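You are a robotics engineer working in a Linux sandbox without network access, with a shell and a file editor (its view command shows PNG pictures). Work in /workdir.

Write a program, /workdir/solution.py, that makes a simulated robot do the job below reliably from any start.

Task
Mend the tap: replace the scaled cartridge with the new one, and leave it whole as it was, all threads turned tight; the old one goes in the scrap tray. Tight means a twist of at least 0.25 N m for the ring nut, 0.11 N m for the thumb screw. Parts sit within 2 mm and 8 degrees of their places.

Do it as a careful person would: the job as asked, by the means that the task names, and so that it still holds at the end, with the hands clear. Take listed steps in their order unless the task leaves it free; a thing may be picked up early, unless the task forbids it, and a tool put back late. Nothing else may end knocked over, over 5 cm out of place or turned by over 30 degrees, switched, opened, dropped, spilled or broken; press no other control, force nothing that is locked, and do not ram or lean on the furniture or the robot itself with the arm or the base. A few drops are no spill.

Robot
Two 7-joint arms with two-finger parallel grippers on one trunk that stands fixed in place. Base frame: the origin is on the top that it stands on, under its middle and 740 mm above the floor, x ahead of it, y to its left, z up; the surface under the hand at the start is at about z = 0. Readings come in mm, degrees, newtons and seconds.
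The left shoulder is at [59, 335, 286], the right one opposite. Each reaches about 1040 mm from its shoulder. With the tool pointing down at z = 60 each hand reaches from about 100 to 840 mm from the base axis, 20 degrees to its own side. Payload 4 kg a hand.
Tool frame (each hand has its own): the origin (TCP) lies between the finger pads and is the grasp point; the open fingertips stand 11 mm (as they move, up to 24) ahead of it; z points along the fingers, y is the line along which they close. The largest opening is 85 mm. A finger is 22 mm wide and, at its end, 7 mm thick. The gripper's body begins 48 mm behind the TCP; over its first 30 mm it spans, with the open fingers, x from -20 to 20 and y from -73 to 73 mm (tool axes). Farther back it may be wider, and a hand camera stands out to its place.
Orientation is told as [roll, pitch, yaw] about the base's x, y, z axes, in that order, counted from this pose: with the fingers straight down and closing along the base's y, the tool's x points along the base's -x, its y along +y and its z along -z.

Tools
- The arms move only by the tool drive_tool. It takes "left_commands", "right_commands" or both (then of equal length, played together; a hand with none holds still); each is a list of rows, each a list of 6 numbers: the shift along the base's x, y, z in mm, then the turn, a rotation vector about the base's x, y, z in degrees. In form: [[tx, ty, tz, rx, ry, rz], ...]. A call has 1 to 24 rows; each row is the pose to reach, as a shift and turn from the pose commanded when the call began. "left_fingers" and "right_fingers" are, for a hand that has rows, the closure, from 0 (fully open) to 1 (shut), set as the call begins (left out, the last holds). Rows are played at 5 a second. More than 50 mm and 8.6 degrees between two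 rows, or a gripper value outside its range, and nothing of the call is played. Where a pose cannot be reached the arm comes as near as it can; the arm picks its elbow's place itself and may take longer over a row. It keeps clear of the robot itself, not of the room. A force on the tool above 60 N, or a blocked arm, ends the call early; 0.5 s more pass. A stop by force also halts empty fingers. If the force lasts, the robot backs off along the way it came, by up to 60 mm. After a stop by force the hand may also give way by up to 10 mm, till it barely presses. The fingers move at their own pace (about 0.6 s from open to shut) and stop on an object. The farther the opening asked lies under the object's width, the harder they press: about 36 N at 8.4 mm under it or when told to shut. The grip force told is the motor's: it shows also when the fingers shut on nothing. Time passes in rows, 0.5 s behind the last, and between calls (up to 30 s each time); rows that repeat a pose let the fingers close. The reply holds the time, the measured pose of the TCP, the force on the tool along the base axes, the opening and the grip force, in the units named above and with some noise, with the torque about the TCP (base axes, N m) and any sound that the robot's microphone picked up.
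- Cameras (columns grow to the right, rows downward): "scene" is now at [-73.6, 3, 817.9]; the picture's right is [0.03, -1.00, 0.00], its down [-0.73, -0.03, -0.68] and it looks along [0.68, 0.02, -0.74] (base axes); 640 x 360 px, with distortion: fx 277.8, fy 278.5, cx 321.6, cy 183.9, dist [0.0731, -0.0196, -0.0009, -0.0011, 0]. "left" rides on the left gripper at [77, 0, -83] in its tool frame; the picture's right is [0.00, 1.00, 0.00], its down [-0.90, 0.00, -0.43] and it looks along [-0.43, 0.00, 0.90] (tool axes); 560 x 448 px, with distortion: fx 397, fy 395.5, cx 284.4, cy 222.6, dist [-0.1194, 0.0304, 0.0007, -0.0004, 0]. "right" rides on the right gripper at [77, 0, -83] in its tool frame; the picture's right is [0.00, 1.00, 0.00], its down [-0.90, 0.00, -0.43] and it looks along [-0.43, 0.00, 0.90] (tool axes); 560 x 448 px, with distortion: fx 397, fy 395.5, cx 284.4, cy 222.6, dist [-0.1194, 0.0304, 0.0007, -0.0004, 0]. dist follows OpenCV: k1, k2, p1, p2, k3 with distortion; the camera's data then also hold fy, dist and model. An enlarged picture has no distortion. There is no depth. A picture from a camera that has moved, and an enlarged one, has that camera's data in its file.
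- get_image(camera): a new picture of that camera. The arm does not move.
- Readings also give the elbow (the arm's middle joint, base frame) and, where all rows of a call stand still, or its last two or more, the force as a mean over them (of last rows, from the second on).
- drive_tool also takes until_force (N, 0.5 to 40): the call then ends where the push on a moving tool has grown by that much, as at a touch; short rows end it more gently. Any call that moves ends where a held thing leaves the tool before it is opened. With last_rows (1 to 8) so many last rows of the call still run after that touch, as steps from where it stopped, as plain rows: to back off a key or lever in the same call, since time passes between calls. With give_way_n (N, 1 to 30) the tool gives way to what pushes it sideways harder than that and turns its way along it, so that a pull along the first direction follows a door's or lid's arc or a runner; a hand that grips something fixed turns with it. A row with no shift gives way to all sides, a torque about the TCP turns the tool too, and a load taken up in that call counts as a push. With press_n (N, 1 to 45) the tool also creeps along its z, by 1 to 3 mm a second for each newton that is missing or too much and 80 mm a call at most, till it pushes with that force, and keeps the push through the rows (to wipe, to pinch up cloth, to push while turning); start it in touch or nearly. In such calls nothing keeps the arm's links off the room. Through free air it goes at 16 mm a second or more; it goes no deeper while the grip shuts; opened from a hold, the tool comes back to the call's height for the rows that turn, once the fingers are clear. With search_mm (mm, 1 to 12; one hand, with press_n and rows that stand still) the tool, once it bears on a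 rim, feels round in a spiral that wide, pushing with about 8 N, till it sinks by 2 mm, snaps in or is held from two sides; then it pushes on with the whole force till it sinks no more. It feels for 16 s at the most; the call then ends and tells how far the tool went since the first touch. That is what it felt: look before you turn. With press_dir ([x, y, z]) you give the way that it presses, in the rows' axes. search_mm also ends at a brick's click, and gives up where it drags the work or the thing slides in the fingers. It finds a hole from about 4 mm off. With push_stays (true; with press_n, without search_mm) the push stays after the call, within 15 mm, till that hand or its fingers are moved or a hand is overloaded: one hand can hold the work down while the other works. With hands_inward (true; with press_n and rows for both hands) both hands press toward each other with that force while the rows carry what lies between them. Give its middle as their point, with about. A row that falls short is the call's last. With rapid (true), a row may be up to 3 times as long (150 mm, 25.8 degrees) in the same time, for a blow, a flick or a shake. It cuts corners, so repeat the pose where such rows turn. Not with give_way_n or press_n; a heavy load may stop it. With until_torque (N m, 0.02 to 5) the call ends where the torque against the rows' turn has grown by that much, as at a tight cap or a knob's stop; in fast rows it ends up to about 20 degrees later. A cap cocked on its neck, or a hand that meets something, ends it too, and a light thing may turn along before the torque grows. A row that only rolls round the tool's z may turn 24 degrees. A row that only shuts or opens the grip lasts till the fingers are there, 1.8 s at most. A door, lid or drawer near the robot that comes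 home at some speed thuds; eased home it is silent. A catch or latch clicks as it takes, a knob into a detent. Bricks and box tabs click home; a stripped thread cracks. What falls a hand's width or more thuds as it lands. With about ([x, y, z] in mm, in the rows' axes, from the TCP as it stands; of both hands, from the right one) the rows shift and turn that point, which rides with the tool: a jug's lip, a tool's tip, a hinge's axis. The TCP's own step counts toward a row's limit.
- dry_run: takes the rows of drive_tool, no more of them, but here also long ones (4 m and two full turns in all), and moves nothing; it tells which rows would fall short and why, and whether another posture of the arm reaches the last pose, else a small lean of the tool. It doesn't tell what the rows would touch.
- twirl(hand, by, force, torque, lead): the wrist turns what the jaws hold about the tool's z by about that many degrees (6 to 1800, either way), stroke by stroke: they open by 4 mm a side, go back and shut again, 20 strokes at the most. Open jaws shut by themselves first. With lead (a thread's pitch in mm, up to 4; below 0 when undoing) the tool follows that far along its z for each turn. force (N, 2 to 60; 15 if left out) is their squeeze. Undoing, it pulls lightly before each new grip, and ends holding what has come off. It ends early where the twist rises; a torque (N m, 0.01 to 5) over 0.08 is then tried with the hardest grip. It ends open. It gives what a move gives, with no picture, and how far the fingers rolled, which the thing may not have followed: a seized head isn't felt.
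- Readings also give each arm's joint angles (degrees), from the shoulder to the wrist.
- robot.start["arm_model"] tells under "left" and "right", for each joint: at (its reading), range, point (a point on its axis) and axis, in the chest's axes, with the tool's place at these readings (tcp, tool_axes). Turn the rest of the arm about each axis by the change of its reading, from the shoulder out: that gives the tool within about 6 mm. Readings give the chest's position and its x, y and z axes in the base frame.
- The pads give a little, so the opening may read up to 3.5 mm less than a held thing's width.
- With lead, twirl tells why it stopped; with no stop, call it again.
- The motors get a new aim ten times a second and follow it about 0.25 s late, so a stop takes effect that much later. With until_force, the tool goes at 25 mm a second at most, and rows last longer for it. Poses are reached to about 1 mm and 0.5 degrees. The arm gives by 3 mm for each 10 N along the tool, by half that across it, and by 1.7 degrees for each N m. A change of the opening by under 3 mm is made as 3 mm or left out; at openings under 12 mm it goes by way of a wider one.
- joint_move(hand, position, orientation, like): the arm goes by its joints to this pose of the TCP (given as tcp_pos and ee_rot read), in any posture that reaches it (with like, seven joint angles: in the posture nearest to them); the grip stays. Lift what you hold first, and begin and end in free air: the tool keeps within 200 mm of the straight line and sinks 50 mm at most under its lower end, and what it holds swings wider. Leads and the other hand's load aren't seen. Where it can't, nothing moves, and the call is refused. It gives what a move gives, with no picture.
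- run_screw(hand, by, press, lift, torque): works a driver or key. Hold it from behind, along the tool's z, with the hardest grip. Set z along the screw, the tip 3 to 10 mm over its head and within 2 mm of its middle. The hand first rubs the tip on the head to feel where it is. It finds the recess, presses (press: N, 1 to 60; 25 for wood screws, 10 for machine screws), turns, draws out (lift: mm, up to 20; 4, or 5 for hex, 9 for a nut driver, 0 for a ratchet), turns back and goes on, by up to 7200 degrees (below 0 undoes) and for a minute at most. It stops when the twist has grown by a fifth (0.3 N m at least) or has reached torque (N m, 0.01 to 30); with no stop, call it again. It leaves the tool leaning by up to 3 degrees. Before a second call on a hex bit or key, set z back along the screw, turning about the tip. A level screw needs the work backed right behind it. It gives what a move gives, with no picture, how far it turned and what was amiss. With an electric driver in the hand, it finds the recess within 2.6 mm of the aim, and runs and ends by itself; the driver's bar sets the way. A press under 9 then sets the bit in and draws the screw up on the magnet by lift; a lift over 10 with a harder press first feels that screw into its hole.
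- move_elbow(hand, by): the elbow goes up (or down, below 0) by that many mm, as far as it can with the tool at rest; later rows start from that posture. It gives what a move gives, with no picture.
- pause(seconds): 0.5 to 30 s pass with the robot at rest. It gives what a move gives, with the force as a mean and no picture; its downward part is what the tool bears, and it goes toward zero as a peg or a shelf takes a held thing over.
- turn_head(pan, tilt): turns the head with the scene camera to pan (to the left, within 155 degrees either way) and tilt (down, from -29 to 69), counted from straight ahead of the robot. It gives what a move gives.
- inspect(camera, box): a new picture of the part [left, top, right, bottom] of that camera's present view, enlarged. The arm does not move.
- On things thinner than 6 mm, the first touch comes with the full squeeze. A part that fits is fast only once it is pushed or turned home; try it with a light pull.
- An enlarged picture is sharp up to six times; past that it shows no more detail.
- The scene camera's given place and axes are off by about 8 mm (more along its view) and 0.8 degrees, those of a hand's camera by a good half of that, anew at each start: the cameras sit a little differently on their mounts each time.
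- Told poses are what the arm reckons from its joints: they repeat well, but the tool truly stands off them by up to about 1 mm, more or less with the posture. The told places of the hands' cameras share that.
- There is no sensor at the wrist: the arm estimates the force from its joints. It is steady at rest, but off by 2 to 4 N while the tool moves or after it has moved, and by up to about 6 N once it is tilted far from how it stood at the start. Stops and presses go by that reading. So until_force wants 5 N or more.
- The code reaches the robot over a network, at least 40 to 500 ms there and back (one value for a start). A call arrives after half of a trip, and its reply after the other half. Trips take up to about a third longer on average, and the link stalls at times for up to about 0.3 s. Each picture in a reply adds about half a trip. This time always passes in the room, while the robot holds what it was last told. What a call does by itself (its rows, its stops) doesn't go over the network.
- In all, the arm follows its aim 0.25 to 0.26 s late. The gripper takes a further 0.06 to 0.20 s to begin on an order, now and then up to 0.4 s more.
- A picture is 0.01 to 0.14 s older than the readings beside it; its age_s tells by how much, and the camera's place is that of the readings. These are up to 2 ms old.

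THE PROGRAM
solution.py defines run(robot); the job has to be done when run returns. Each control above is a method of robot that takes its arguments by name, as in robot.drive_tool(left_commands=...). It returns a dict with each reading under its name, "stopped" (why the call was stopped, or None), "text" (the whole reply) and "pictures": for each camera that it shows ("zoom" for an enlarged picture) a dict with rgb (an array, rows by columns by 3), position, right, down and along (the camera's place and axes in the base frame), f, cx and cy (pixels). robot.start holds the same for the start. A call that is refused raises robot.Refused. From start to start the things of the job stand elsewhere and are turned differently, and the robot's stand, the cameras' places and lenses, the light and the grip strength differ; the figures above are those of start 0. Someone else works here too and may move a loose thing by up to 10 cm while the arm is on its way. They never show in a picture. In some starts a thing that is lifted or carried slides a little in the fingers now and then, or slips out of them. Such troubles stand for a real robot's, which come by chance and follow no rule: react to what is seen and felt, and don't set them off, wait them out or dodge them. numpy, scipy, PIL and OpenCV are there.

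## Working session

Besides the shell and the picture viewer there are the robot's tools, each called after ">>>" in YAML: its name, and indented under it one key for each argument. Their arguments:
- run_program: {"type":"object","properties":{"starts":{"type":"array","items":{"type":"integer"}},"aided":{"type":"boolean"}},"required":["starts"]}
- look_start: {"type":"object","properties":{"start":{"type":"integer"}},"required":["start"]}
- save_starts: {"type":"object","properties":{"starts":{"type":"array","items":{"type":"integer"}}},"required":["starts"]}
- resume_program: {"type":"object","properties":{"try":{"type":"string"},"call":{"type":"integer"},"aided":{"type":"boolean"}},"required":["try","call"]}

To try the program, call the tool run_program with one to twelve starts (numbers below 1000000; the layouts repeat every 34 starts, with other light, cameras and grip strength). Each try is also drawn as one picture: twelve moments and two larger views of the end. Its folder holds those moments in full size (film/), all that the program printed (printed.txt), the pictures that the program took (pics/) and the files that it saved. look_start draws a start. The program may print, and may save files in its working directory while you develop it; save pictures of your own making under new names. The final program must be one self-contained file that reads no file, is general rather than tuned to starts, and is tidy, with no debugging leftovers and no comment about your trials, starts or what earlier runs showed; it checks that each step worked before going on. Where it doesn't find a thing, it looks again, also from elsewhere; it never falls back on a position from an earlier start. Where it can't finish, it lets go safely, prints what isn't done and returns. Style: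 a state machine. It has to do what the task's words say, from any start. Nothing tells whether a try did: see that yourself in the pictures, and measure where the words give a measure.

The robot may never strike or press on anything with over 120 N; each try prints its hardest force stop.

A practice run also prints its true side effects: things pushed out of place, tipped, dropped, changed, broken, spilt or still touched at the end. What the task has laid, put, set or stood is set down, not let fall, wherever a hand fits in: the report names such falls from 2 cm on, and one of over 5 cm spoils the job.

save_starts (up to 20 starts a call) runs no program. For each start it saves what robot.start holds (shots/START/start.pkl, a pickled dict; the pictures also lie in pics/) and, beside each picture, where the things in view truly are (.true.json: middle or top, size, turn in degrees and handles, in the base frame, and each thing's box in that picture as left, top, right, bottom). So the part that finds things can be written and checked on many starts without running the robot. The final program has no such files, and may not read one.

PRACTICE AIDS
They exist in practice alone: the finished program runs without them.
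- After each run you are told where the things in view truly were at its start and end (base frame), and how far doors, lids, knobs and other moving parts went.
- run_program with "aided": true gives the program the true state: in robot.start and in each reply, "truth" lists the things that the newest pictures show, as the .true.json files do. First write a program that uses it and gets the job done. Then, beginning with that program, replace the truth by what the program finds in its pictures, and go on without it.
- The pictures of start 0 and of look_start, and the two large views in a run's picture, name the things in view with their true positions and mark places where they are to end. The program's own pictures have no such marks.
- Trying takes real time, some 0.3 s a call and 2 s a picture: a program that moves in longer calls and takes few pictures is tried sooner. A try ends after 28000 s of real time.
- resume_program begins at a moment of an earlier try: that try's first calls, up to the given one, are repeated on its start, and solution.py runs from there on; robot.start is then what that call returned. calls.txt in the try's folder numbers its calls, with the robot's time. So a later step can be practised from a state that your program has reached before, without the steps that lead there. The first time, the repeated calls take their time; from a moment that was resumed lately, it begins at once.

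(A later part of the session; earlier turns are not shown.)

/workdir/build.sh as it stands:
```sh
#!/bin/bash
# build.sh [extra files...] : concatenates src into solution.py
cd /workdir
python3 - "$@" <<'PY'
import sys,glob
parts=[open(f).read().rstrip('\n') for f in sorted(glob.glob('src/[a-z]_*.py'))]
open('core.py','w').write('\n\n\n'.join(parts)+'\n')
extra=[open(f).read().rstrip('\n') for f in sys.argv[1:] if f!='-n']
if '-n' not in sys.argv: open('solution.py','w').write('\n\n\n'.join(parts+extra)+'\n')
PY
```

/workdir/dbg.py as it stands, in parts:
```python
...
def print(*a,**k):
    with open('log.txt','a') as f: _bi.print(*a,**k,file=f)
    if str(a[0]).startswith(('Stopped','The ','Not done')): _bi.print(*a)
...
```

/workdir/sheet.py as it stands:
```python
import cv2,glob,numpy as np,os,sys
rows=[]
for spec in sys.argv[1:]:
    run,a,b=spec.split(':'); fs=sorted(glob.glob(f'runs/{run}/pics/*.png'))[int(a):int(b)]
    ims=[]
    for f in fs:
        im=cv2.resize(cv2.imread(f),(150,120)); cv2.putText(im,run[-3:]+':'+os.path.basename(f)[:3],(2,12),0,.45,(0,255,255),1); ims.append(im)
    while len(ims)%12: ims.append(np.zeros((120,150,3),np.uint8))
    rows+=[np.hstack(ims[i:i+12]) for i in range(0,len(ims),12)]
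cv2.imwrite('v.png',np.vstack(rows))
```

View /workdir/v.png

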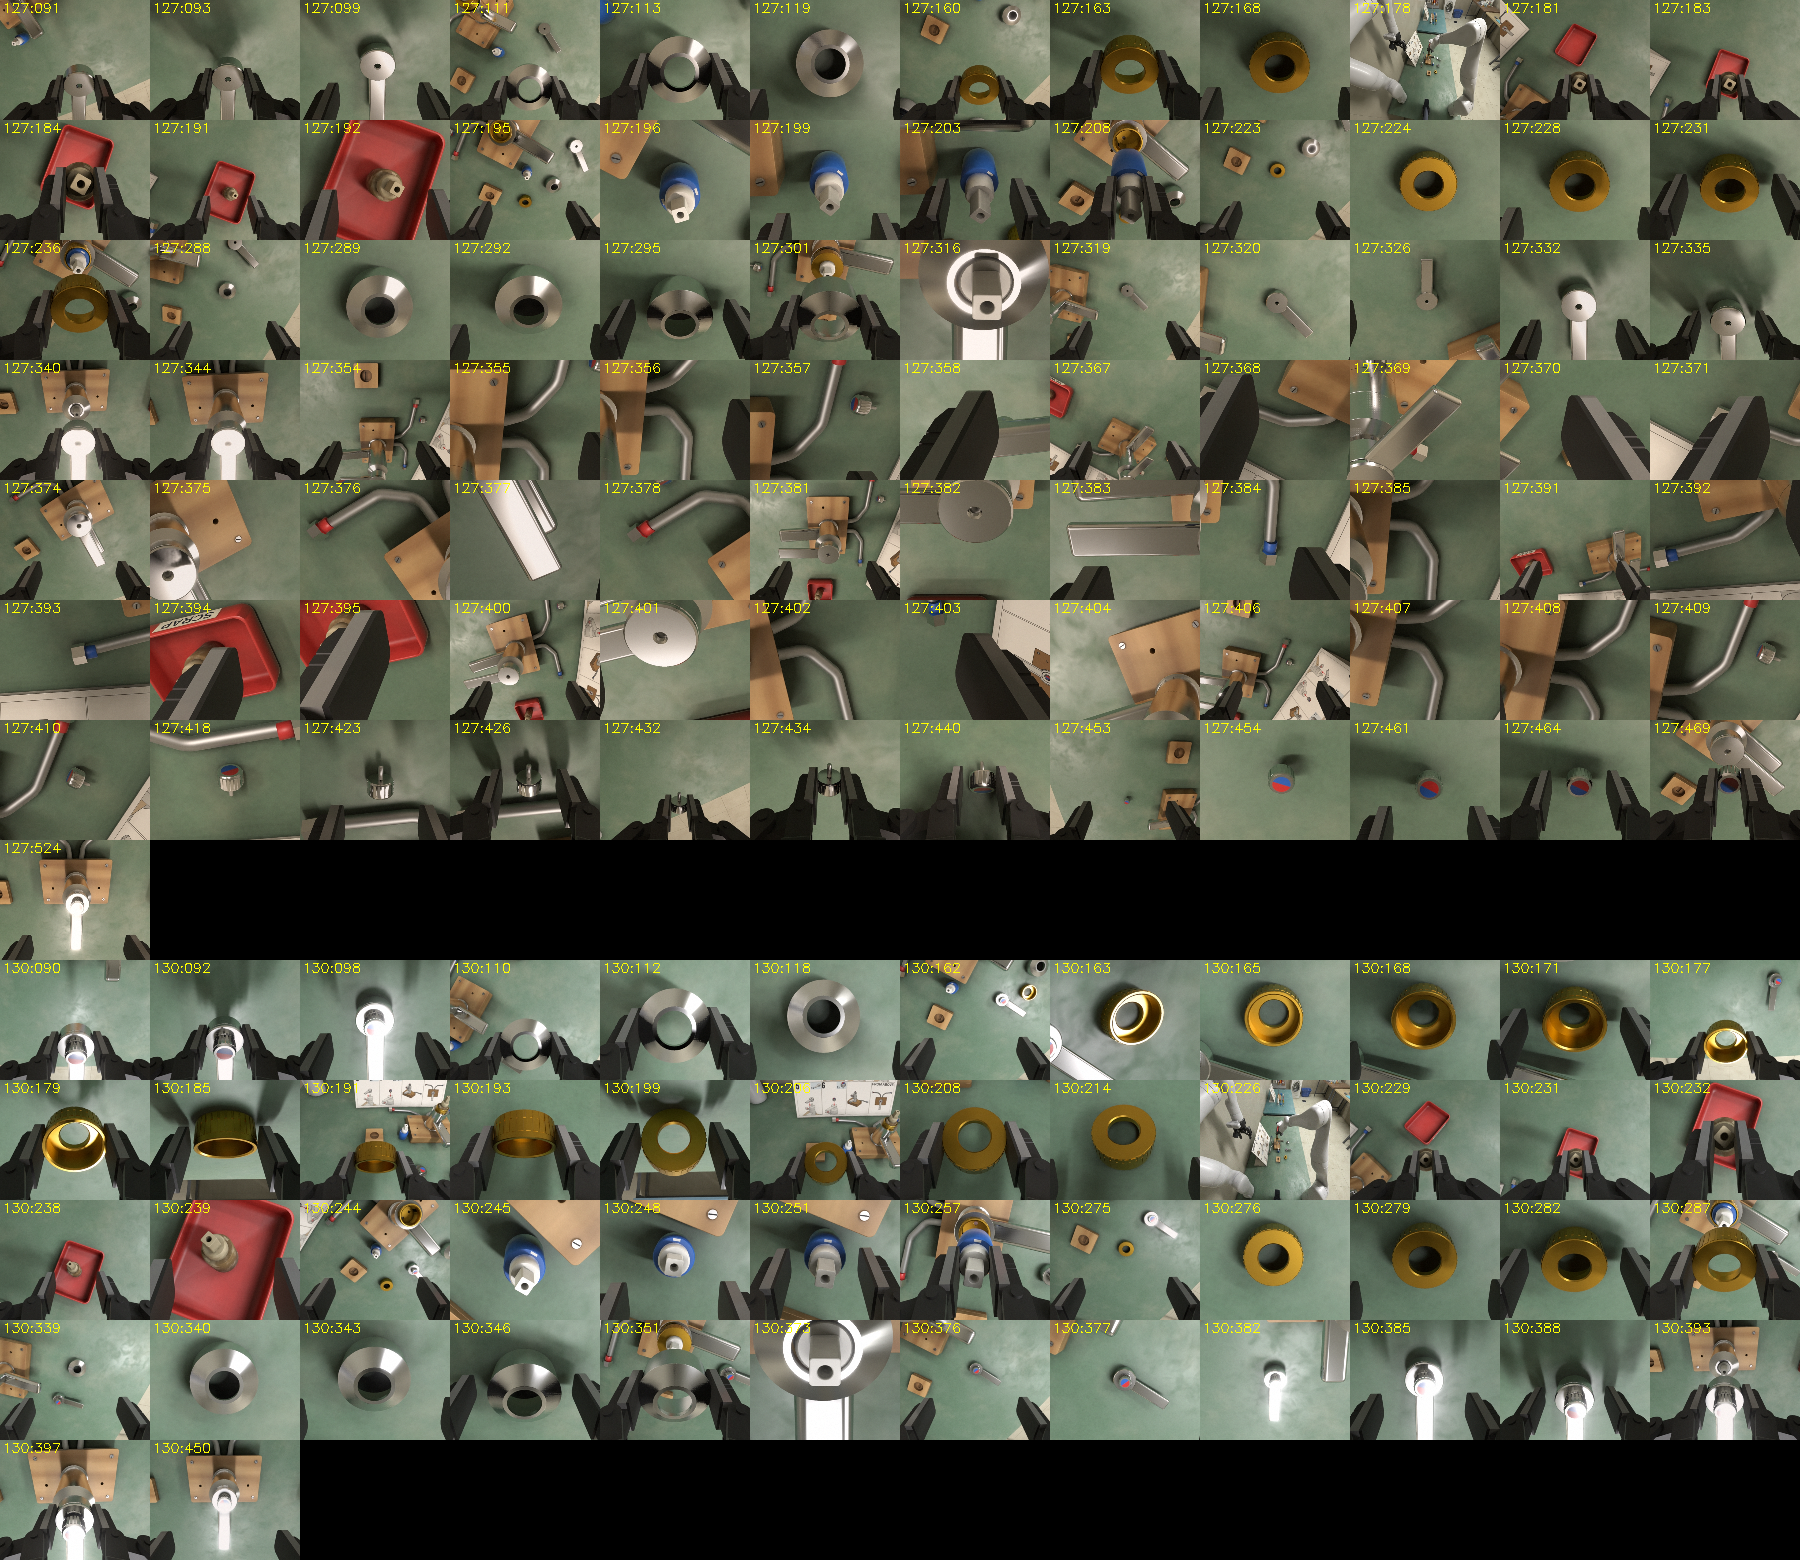

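```bash
cd /workdir && python3 sheet.py 080_start127:11:17 070_start100:28:46 070_start108:12:48 070_start110:12:48 070_start111:12:60 080_start122:12:48
```

```text
(no output)
```

View /workdir/v.png

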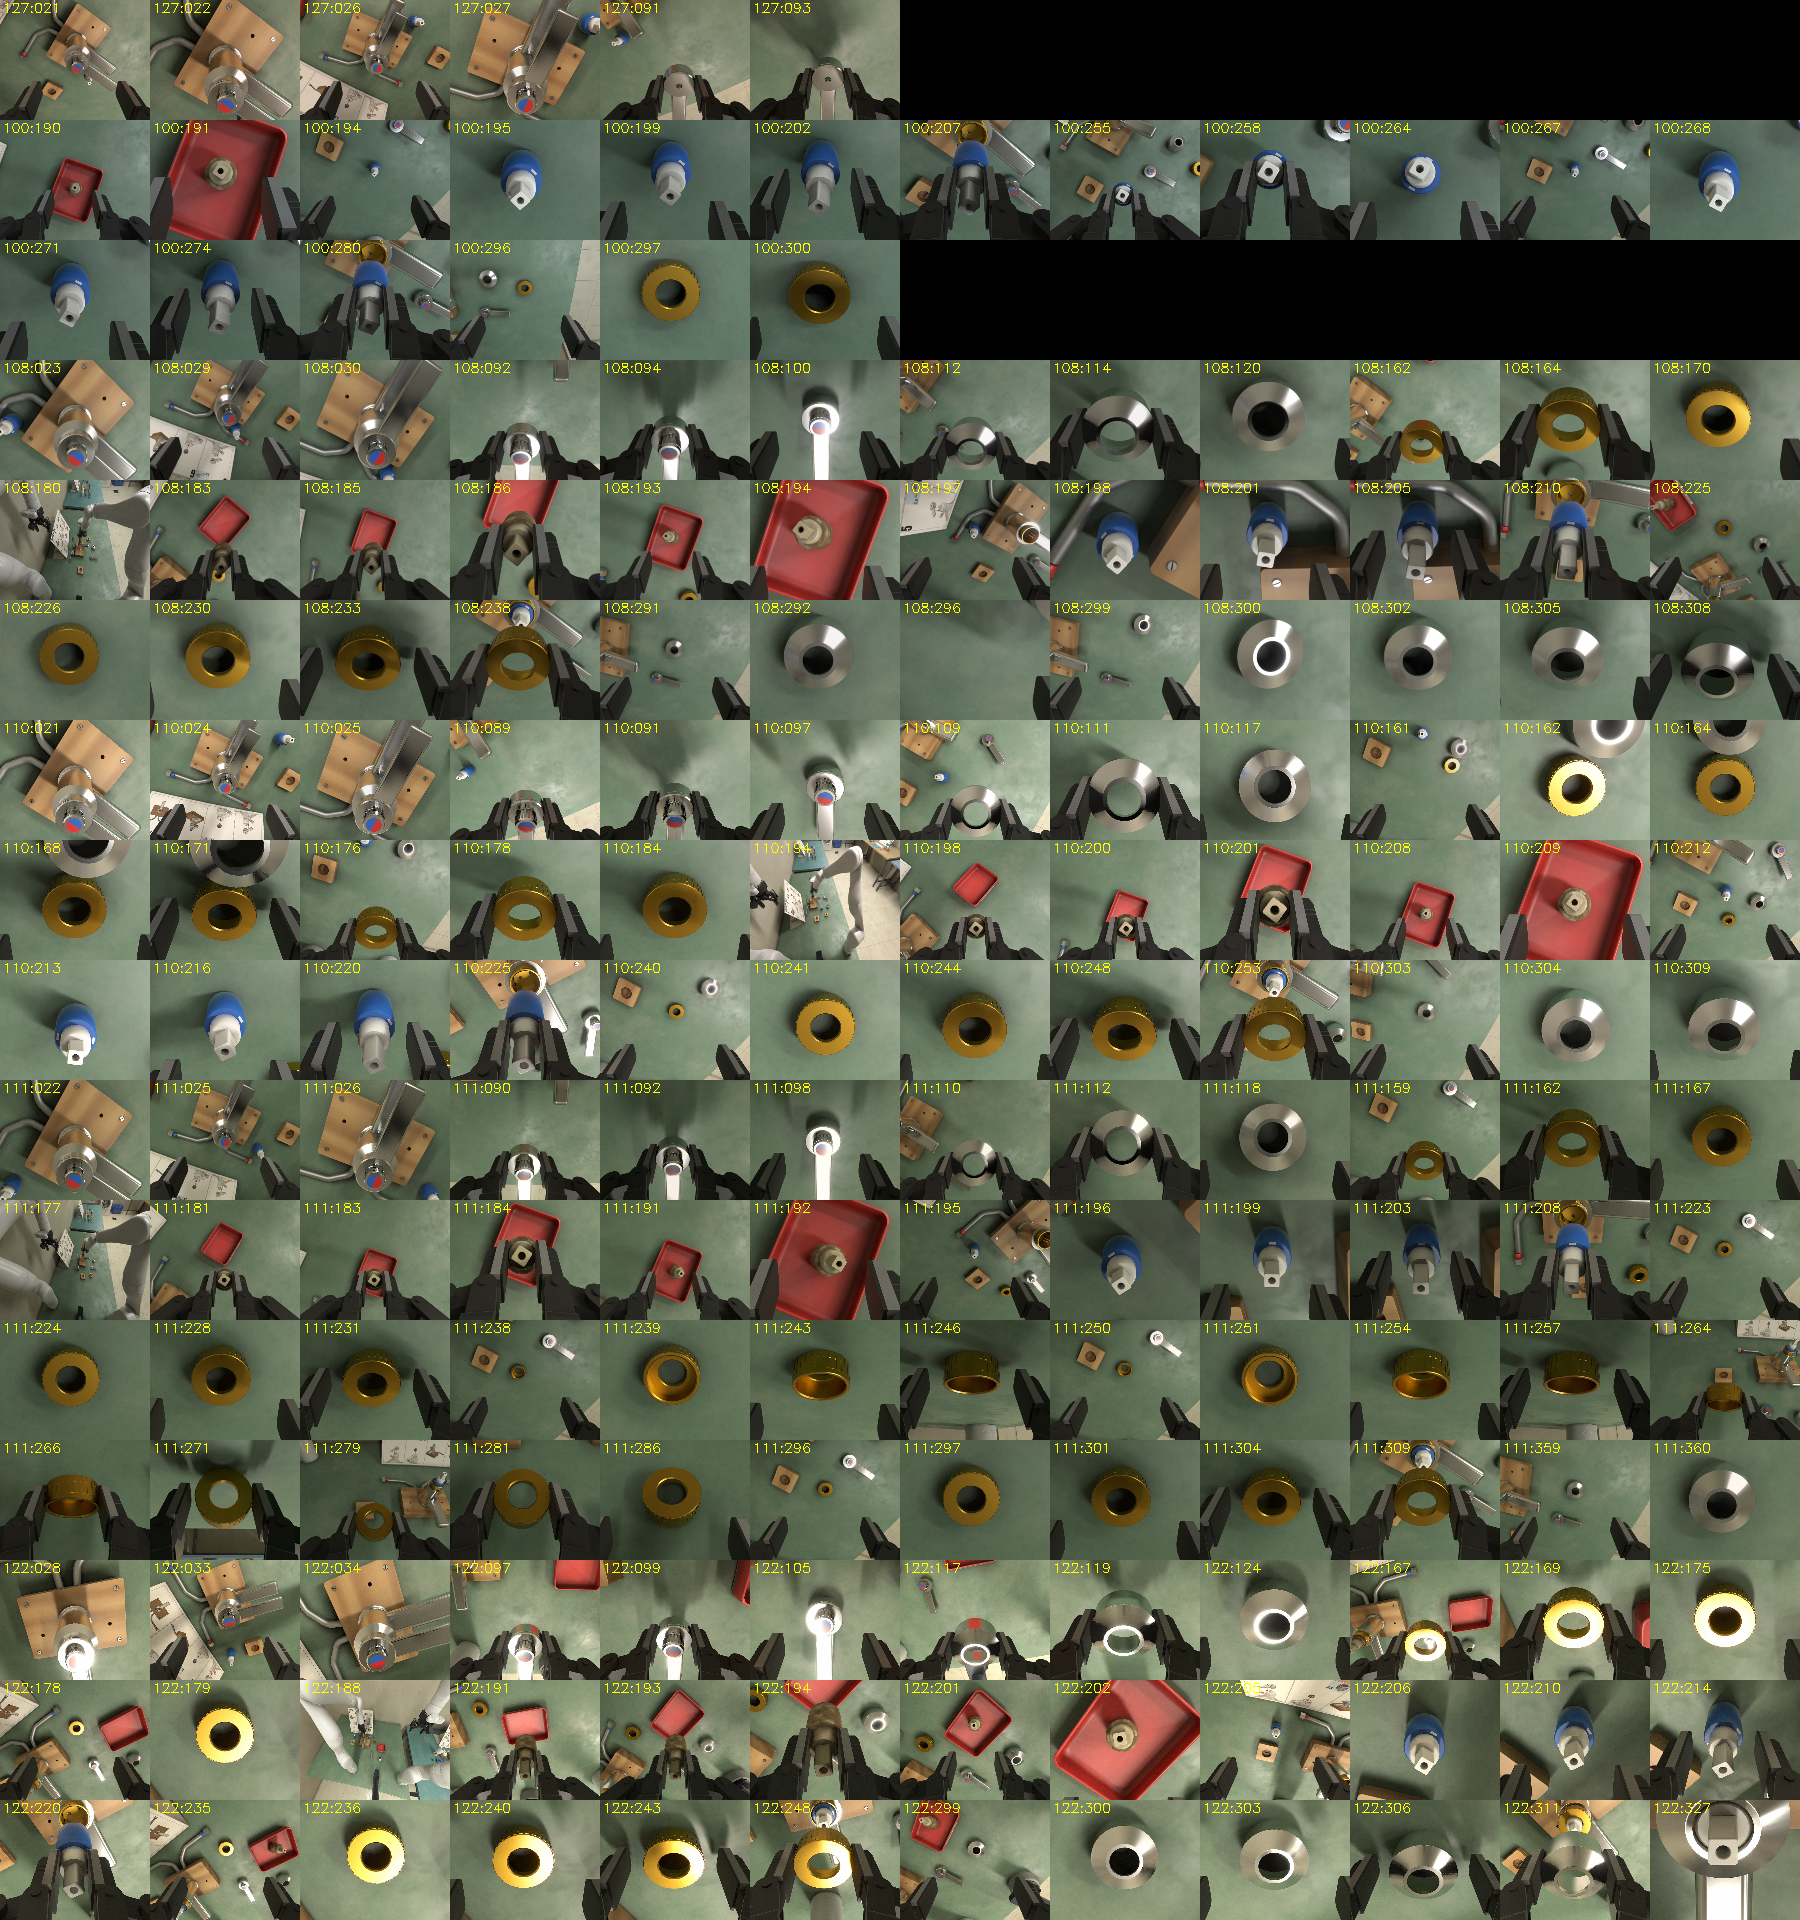

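```bash
cd /workdir && sed -n 52,74p runs/080_start127/calls.txt | tr '\n' ';'; echo; tail -8 runs/080_start127/calls.txt | tr '\n' ';'; cat > solution.py <<'E'
def run(robot):
    r=robot.start
    print({k[6:]:r[k] for k in ('right_tcp_pos','right_ee_rot','right_grip_width')}, r['text'].partition('heard')[2][:30])
    o=robot.get_image(camera='right')
    print([(t['name'],t['centre'],t['tilt']) for t in o['truth'] if t['name'] in('thumb screw','mixer handle')])
E
```

```text
52 145.9 s drive_tool;53 149.8 s drive_tool;54 153.6 s drive_tool;55 157.3 s drive_tool;56 161.0 s drive_tool;57 163.0 s drive_tool;58 164.5 s drive_tool;59 166.8 s move_elbow;60 168.3 s drive_tool;61 169.6 s drive_tool;62 172.6 s drive_tool;63 174.6 s drive_tool;64 177.3 s drive_tool;65 178.7 s drive_tool;66 180.8 s drive_tool;67 182.9 s drive_tool;68 183.2 s get_image;69 185.4 s drive_tool;70 185.7 s inspect;71 188.8 s drive_tool;72 192.0 s drive_tool;73 194.2 s drive_tool;74 195.7 s drive_tool;
461 1134.8 s drive_tool;462 1138.0 s drive_tool;463 1139.7 s drive_tool;464 1141.0 s drive_tool;465 1142.2 s drive_tool;466 1143.7 s move_elbow;467 1145.4 s drive_tool;468 1145.8 s inspect;
```

>>> resume_program:
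  try: "080_start127"
  call: 64
  aided: true

```text
start 127: the program ran to its end; ended at 178 s after 1 calls; force stops 0; side effects: mt lever is still touched; picture: runs/081_start127/film.png
truly, at the start (base frame, mm): new cartridge middle [526.0, -65.0, 36.0], turned 138.0 degrees; mixer handle middle [600.0, -3.0, 162.0], turned 0.0 degrees; dome cover middle [600.0, 30.0, 131.0], turned 0.0 degrees; thumb screw middle [600.0, 30.0, 169.0], turned 0.0 degrees; scrap top [890.0, 0.0, 4.0], turned 0.0 degrees; cartridge holder middle [385.0, 0.0, 9.0], turned 0.0 degrees
truly, at the end (base frame, mm): new cartridge middle [526.0, -65.0, 36.0], turned 138.0 degrees; mixer handle middle [600.0, -4.0, 163.0], turned 0.0 degrees; dome cover middle [600.0, 30.0, 131.0], turned 0.0 degrees; thumb screw middle [521.0, 183.0, 10.0], turned -12.0 degrees; scaled cartridge middle [600.0, 30.0, 129.0], turned 0.0 degrees; scrap top [890.0, 0.0, 4.0], turned 0.0 degrees; cartridge holder middle [385.0, 0.0, 9.0], turned 0.0 degrees; tap leaflet middle [669.0, 323.0, 133.0], turned -10.0 degrees; scrap tray middle [890.0, 0.0, 15.0], turned 0.0 degrees
{'tcp_pos': [600.1, 29.6, 185.7], 'ee_rot': [0.1, 0.1, -90.0], 'grip_width': 38.0} : thud
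[('mixer handle', [600.0, -4.0, 163.0], 4), ('thumb screw', [521.0, 183.0, 10.0], 90)]
```

>>> resume_program:
  try: "080_start127"
  call: 57
  aided: true

```text
start 127: the program ran to its end; ended at 164 s after 1 calls; force stops 0; side effects: none; picture: runs/082_start127/film.png
truly, at the start (base frame, mm): new cartridge middle [526.0, -65.0, 36.0], turned 138.0 degrees; mixer handle middle [600.0, -3.0, 162.0], turned 0.0 degrees; dome cover middle [600.0, 30.0, 131.0], turned 0.0 degrees; thumb screw middle [600.0, 30.0, 169.0], turned 0.0 degrees; scrap top [890.0, 0.0, 4.0], turned 0.0 degrees; cartridge holder middle [385.0, 0.0, 9.0], turned 0.0 degrees
truly, at the end (base frame, mm): new cartridge middle [526.0, -65.0, 36.0], turned 138.0 degrees; mixer handle middle [600.0, -4.0, 160.0], turned 0.0 degrees; dome cover middle [600.0, 30.0, 131.0], turned 0.0 degrees; thumb screw middle [600.0, 30.0, 172.0], turned 77.0 degrees; scrap top [890.0, 0.0, 4.0], turned 0.0 degrees; cartridge holder middle [385.0, 0.0, 9.0], turned 0.0 degrees; tap leaflet middle [669.0, 323.0, 133.0], turned -10.0 degrees; scrap tray middle [890.0, 0.0, 15.0], turned 0.0 degrees
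{'tcp_pos': [600.8, 29.0, 193.2], 'ee_rot': [-0.1, 0.2, -77.4], 'grip_width': 44.4} 
[('mixer handle', [600.0, -4.0, 160.0], 4), ('thumb screw', [600.0, 30.0, 172.0], 0)]
```

```bash
cd /workdir && cat > solution.py <<'E'
def run(robot):
    def show(r):
        o=robot.get_image(camera='right')
        print(r['right_tcp_pos'][2],r['right_wrist_force'],r['right_grip_width'],r['text'].partition('heard')[2][:8].strip(),[(t['centre'],t['tilt']) for t in o['truth'] if t['name'] in('thumb screw','mixer handle')])
    show(robot.start)
    for i in range(8):
        show(robot.drive_tool(right_commands=[[0,0,1.5,0,0,0],[0,0,3,0,0,0]]))
E
```

```text
(no output)
```

>>> resume_program:
  try: "080_start127"
  call: 63
  aided: true

```text
start 127: the program ran to its end; ended at 189 s after 17 calls; force stops 0; side effects: mt lever is still touched; picture: runs/083_start127/film.png
truly, at the start (base frame, mm): new cartridge middle [526.0, -65.0, 36.0], turned 138.0 degrees; mixer handle middle [600.0, -3.0, 162.0], turned 0.0 degrees; dome cover middle [600.0, 30.0, 131.0], turned 0.0 degrees; thumb screw middle [600.0, 30.0, 169.0], turned 0.0 degrees; scrap top [890.0, 0.0, 4.0], turned 0.0 degrees; cartridge holder middle [385.0, 0.0, 9.0], turned 0.0 degrees
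truly, at the end (base frame, mm): new cartridge middle [526.0, -65.0, 36.0], turned 138.0 degrees; mixer handle middle [600.0, -4.0, 183.0], turned 0.0 degrees; ring nut middle [600.0, 30.0, 128.0], turned 0.0 degrees; dome cover middle [600.0, 30.0, 131.0], turned 0.0 degrees; thumb screw middle [600.0, 28.0, 192.0], turned 77.0 degrees; scaled cartridge middle [600.0, 30.0, 129.0], turned 0.0 degrees; scrap top [890.0, 0.0, 4.0], turned 0.0 degrees; cartridge holder middle [385.0, 0.0, 9.0], turned 0.0 degrees; tap leaflet middle [669.0, 323.0, 133.0], turned -10.0 degrees; scrap tray middle [890.0, 0.0, 15.0], turned 0.0 degrees
175.2 [-1.8, 0.1, 0.1] 38.0  [([600.0, -4.0, 160.0], 4), ([600.0, 30.0, 172.0], 0)]
177.1 [-0.4, 1.2, -0.6] 38.0  [([600.0, -4.0, 162.0], 4), ([600.0, 30.0, 172.0], 1)]
180.4 [-0.8, 1.2, -1.1] 38.0  [([600.0, -4.0, 165.0], 4), ([600.0, 29.0, 174.0], 4)]
183.2 [1.2, 0.0, -1.7] 38.0  [([600.0, -4.0, 167.0], 4), ([600.0, 29.0, 177.0], 4)]
186.1 [1.1, 0.5, -1.6] 38.0  [([600.0, -4.0, 171.0], 4), ([600.0, 29.0, 180.0], 4)]
189.5 [-1.3, 0.6, -1.0] 38.0  [([600.0, -4.0, 174.0], 4), ([600.0, 29.0, 183.0], 4)]
192.5 [0.8, 1.7, -1.2] 38.0  [([600.0, -4.0, 177.0], 4), ([600.0, 29.0, 186.0], 4)]
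195.8 [0.8, 2.1, 0.2] 38.0  [([600.0, -4.0, 180.0], 4), ([600.0, 29.0, 190.0], 4)]
198.8 [0.4, 0.3, -1.8] 38.0  [([600.0, -4.0, 183.0], 4), ([600.0, 28.0, 193.0], 4)]
```

```bash
cd /workdir && cat > solution.py <<'E'
import numpy as np
def run(robot):
    def show(tag,r):
        o=robot.get_image(camera='right')
        print(tag,r['right_ee_rot'][2],r['right_torque'][2],r['right_grip_width'],[(t['centre'][2],t['yaw']) for t in o['truth'] if t['name'] in('thumb screw','mixer handle')])
    r=robot.pause(seconds=.5); d=np.array([600,30,193.5])-r['right_tcp_pos']
    r=robot.drive_tool(right_commands=[[*map(float,d*s),0,0,0] for s in (.2,.4,.6,.8,1,1,1)],right_fingers=.55); show('over',r)
    r=robot.drive_tool(right_commands=[[0]*6]*5,right_fingers=1); show('shut',r)
    for i in range(6):
        show('turned',robot.drive_tool(right_commands=[[0,0,0,0,0,-1.5]]*3))
E
```

```text
(no output)
```

>>> resume_program:
  try: "080_start127"
  call: 468
  aided: true

```text
start 127: the program ran to its end; ended at 1167 s after 17 calls; force stops 0; side effects: none; picture: runs/084_start127/film.png
truly, at the start (base frame, mm): new cartridge middle [526.0, -65.0, 36.0], turned 138.0 degrees; mixer handle middle [600.0, -3.0, 162.0], turned 0.0 degrees; dome cover middle [600.0, 30.0, 131.0], turned 0.0 degrees; thumb screw middle [600.0, 30.0, 169.0], turned 0.0 degrees; scrap top [890.0, 0.0, 4.0], turned 0.0 degrees; cartridge holder middle [385.0, 0.0, 9.0], turned 0.0 degrees
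truly, at the end (base frame, mm): 
over 15.6 0.2 38.9 []
shut 15.6 0.2 0.0 []
turned 14.2 0.21 0.0 []
turned 12.7 0.15 0.0 []
turned 11.2 0.12 0.0 []
turned 9.9 0.07 0.0 []
turned 8.4 0.08 0.0 []
turned 6.8 0.08 0.0 []
```

```bash
cd /workdir && python3 - <<'E'
import cv2,numpy as np
a=cv2.imread('runs/080_start127/film.png')[600:]; b=cv2.imread('runs/084_start127/film.png')[600:]
cv2.imwrite('v.png',np.vstack([a,b]))
E
cat runs/084_start127/calls.txt | sed -n '460,472p' | tr '\n' ';'
```

```text
460 1134.0 s drive_tool;461 1135.8 s drive_tool;462 1138.8 s drive_tool;463 1140.5 s drive_tool;464 1141.8 s drive_tool;465 1143.0 s drive_tool;466 1146.0 s move_elbow;467 1147.7 s drive_tool;468 1148.2 s inspect;469 1149.7 s pause;470 1151.9 s drive_tool;471 1152.2 s get_image;472 1154.5 s drive_tool;
```

View /workdir/v.png

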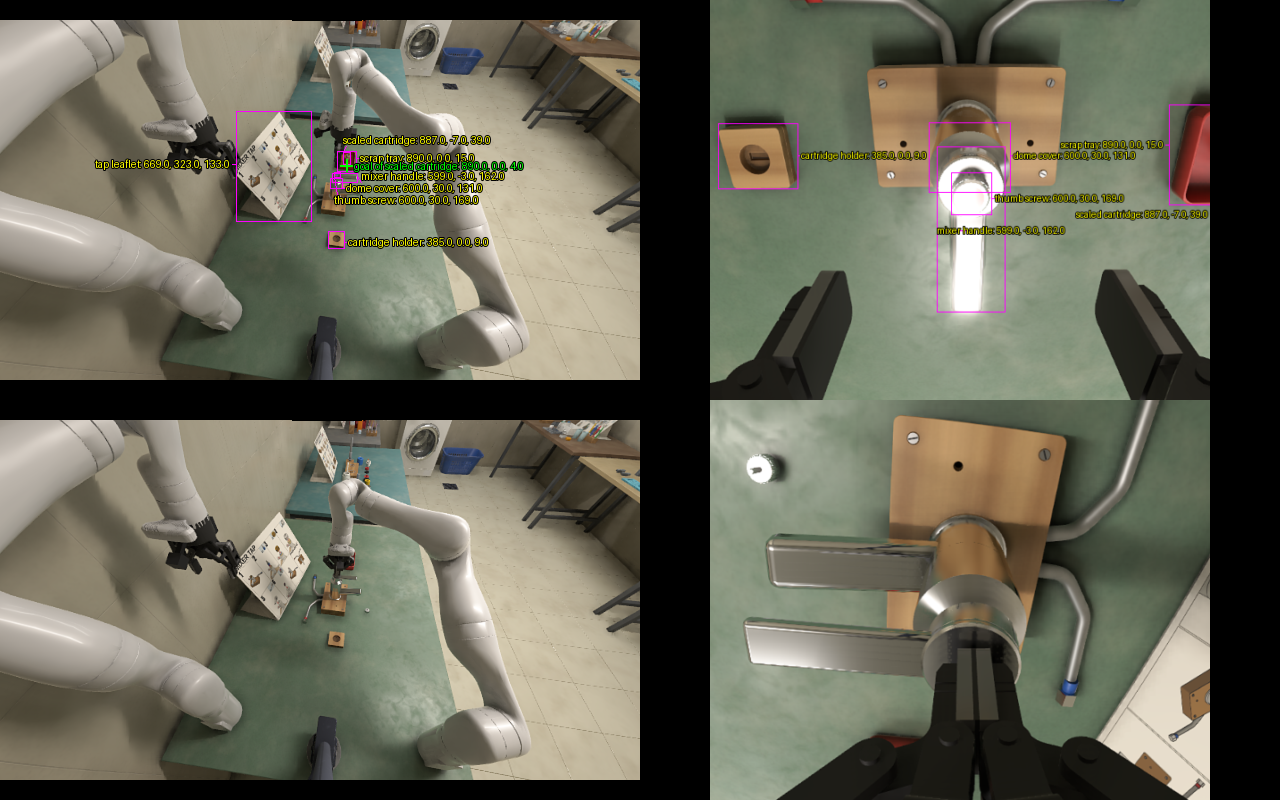

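>>> resume_program:
  try: "080_start133"
  call: 343
  aided: true

```text
start 133: the program ran to its end; ended at 960 s after 17 calls; force stops 0; side effects: mt screw is still touched; picture: runs/085_start133/film.png
truly, at the start (base frame, mm): new cartridge middle [466.0, 65.0, 36.0], turned 111.0 degrees; mixer handle middle [600.0, -3.0, 162.0], turned 0.0 degrees; dome cover middle [600.0, 30.0, 131.0], turned 0.0 degrees; thumb screw middle [600.0, 30.0, 169.0], turned 0.0 degrees; scrap top [890.0, 0.0, 4.0], turned 0.0 degrees; tap leaflet middle [500.0, 310.0, 133.0], turned -11.0 degrees; cartridge holder middle [385.0, 0.0, 9.0], turned 0.0 degrees
truly, at the end (base frame, mm): new cartridge middle [600.0, 30.0, 128.0], turned 180.0 degrees; mixer handle middle [600.0, -3.0, 162.0], turned -1.0 degrees; dome cover middle [600.0, 30.0, 131.0], turned 0.0 degrees; thumb screw middle [600.0, 30.0, 169.0], turned 8.0 degrees; scrap top [890.0, 0.0, 4.0], turned 0.0 degrees; cartridge holder middle [385.0, 0.0, 9.0], turned 0.0 degrees; tap leaflet middle [500.0, 310.0, 133.0], turned -11.0 degrees; scrap tray middle [890.0, 0.0, 15.0], turned 0.0 degrees
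over -90.1 0.1 38.8 [(162.0, -1.0), (169.0, 8.0)]
shut -90.0 0.13 19.7 [(162.0, -1.0), (169.0, 8.0)]
turned -91.5 0.22 19.7 [(162.0, -1.0), (169.0, 8.0)]
turned -92.8 0.17 19.7 [(162.0, -1.0), (169.0, 8.0)]
turned -94.2 0.2 19.7 [(162.0, -1.0), (169.0, 8.0)]
turned -95.5 0.33 19.7 [(162.0, -1.0), (169.0, 8.0)]
turned -97.2 0.24 19.7 [(162.0, -1.0), (169.0, 8.0)]
turned -98.4 0.27 20.1 [(162.0, -1.0), (169.0, 8.0)]
```

```bash
cd /workdir && ./build.sh && cmp solution.py final_070.py && echo "solution.py is the file of the 24 unaided tries" && python3 -c "import runpy; print(runpy.run_path('solution.py')['run'])" && wc -l solution.py
```

```text
solution.py is the file of the 24 unaided tries
<function run at 0x7fc42f61f6a0>
1774 solution.py
```

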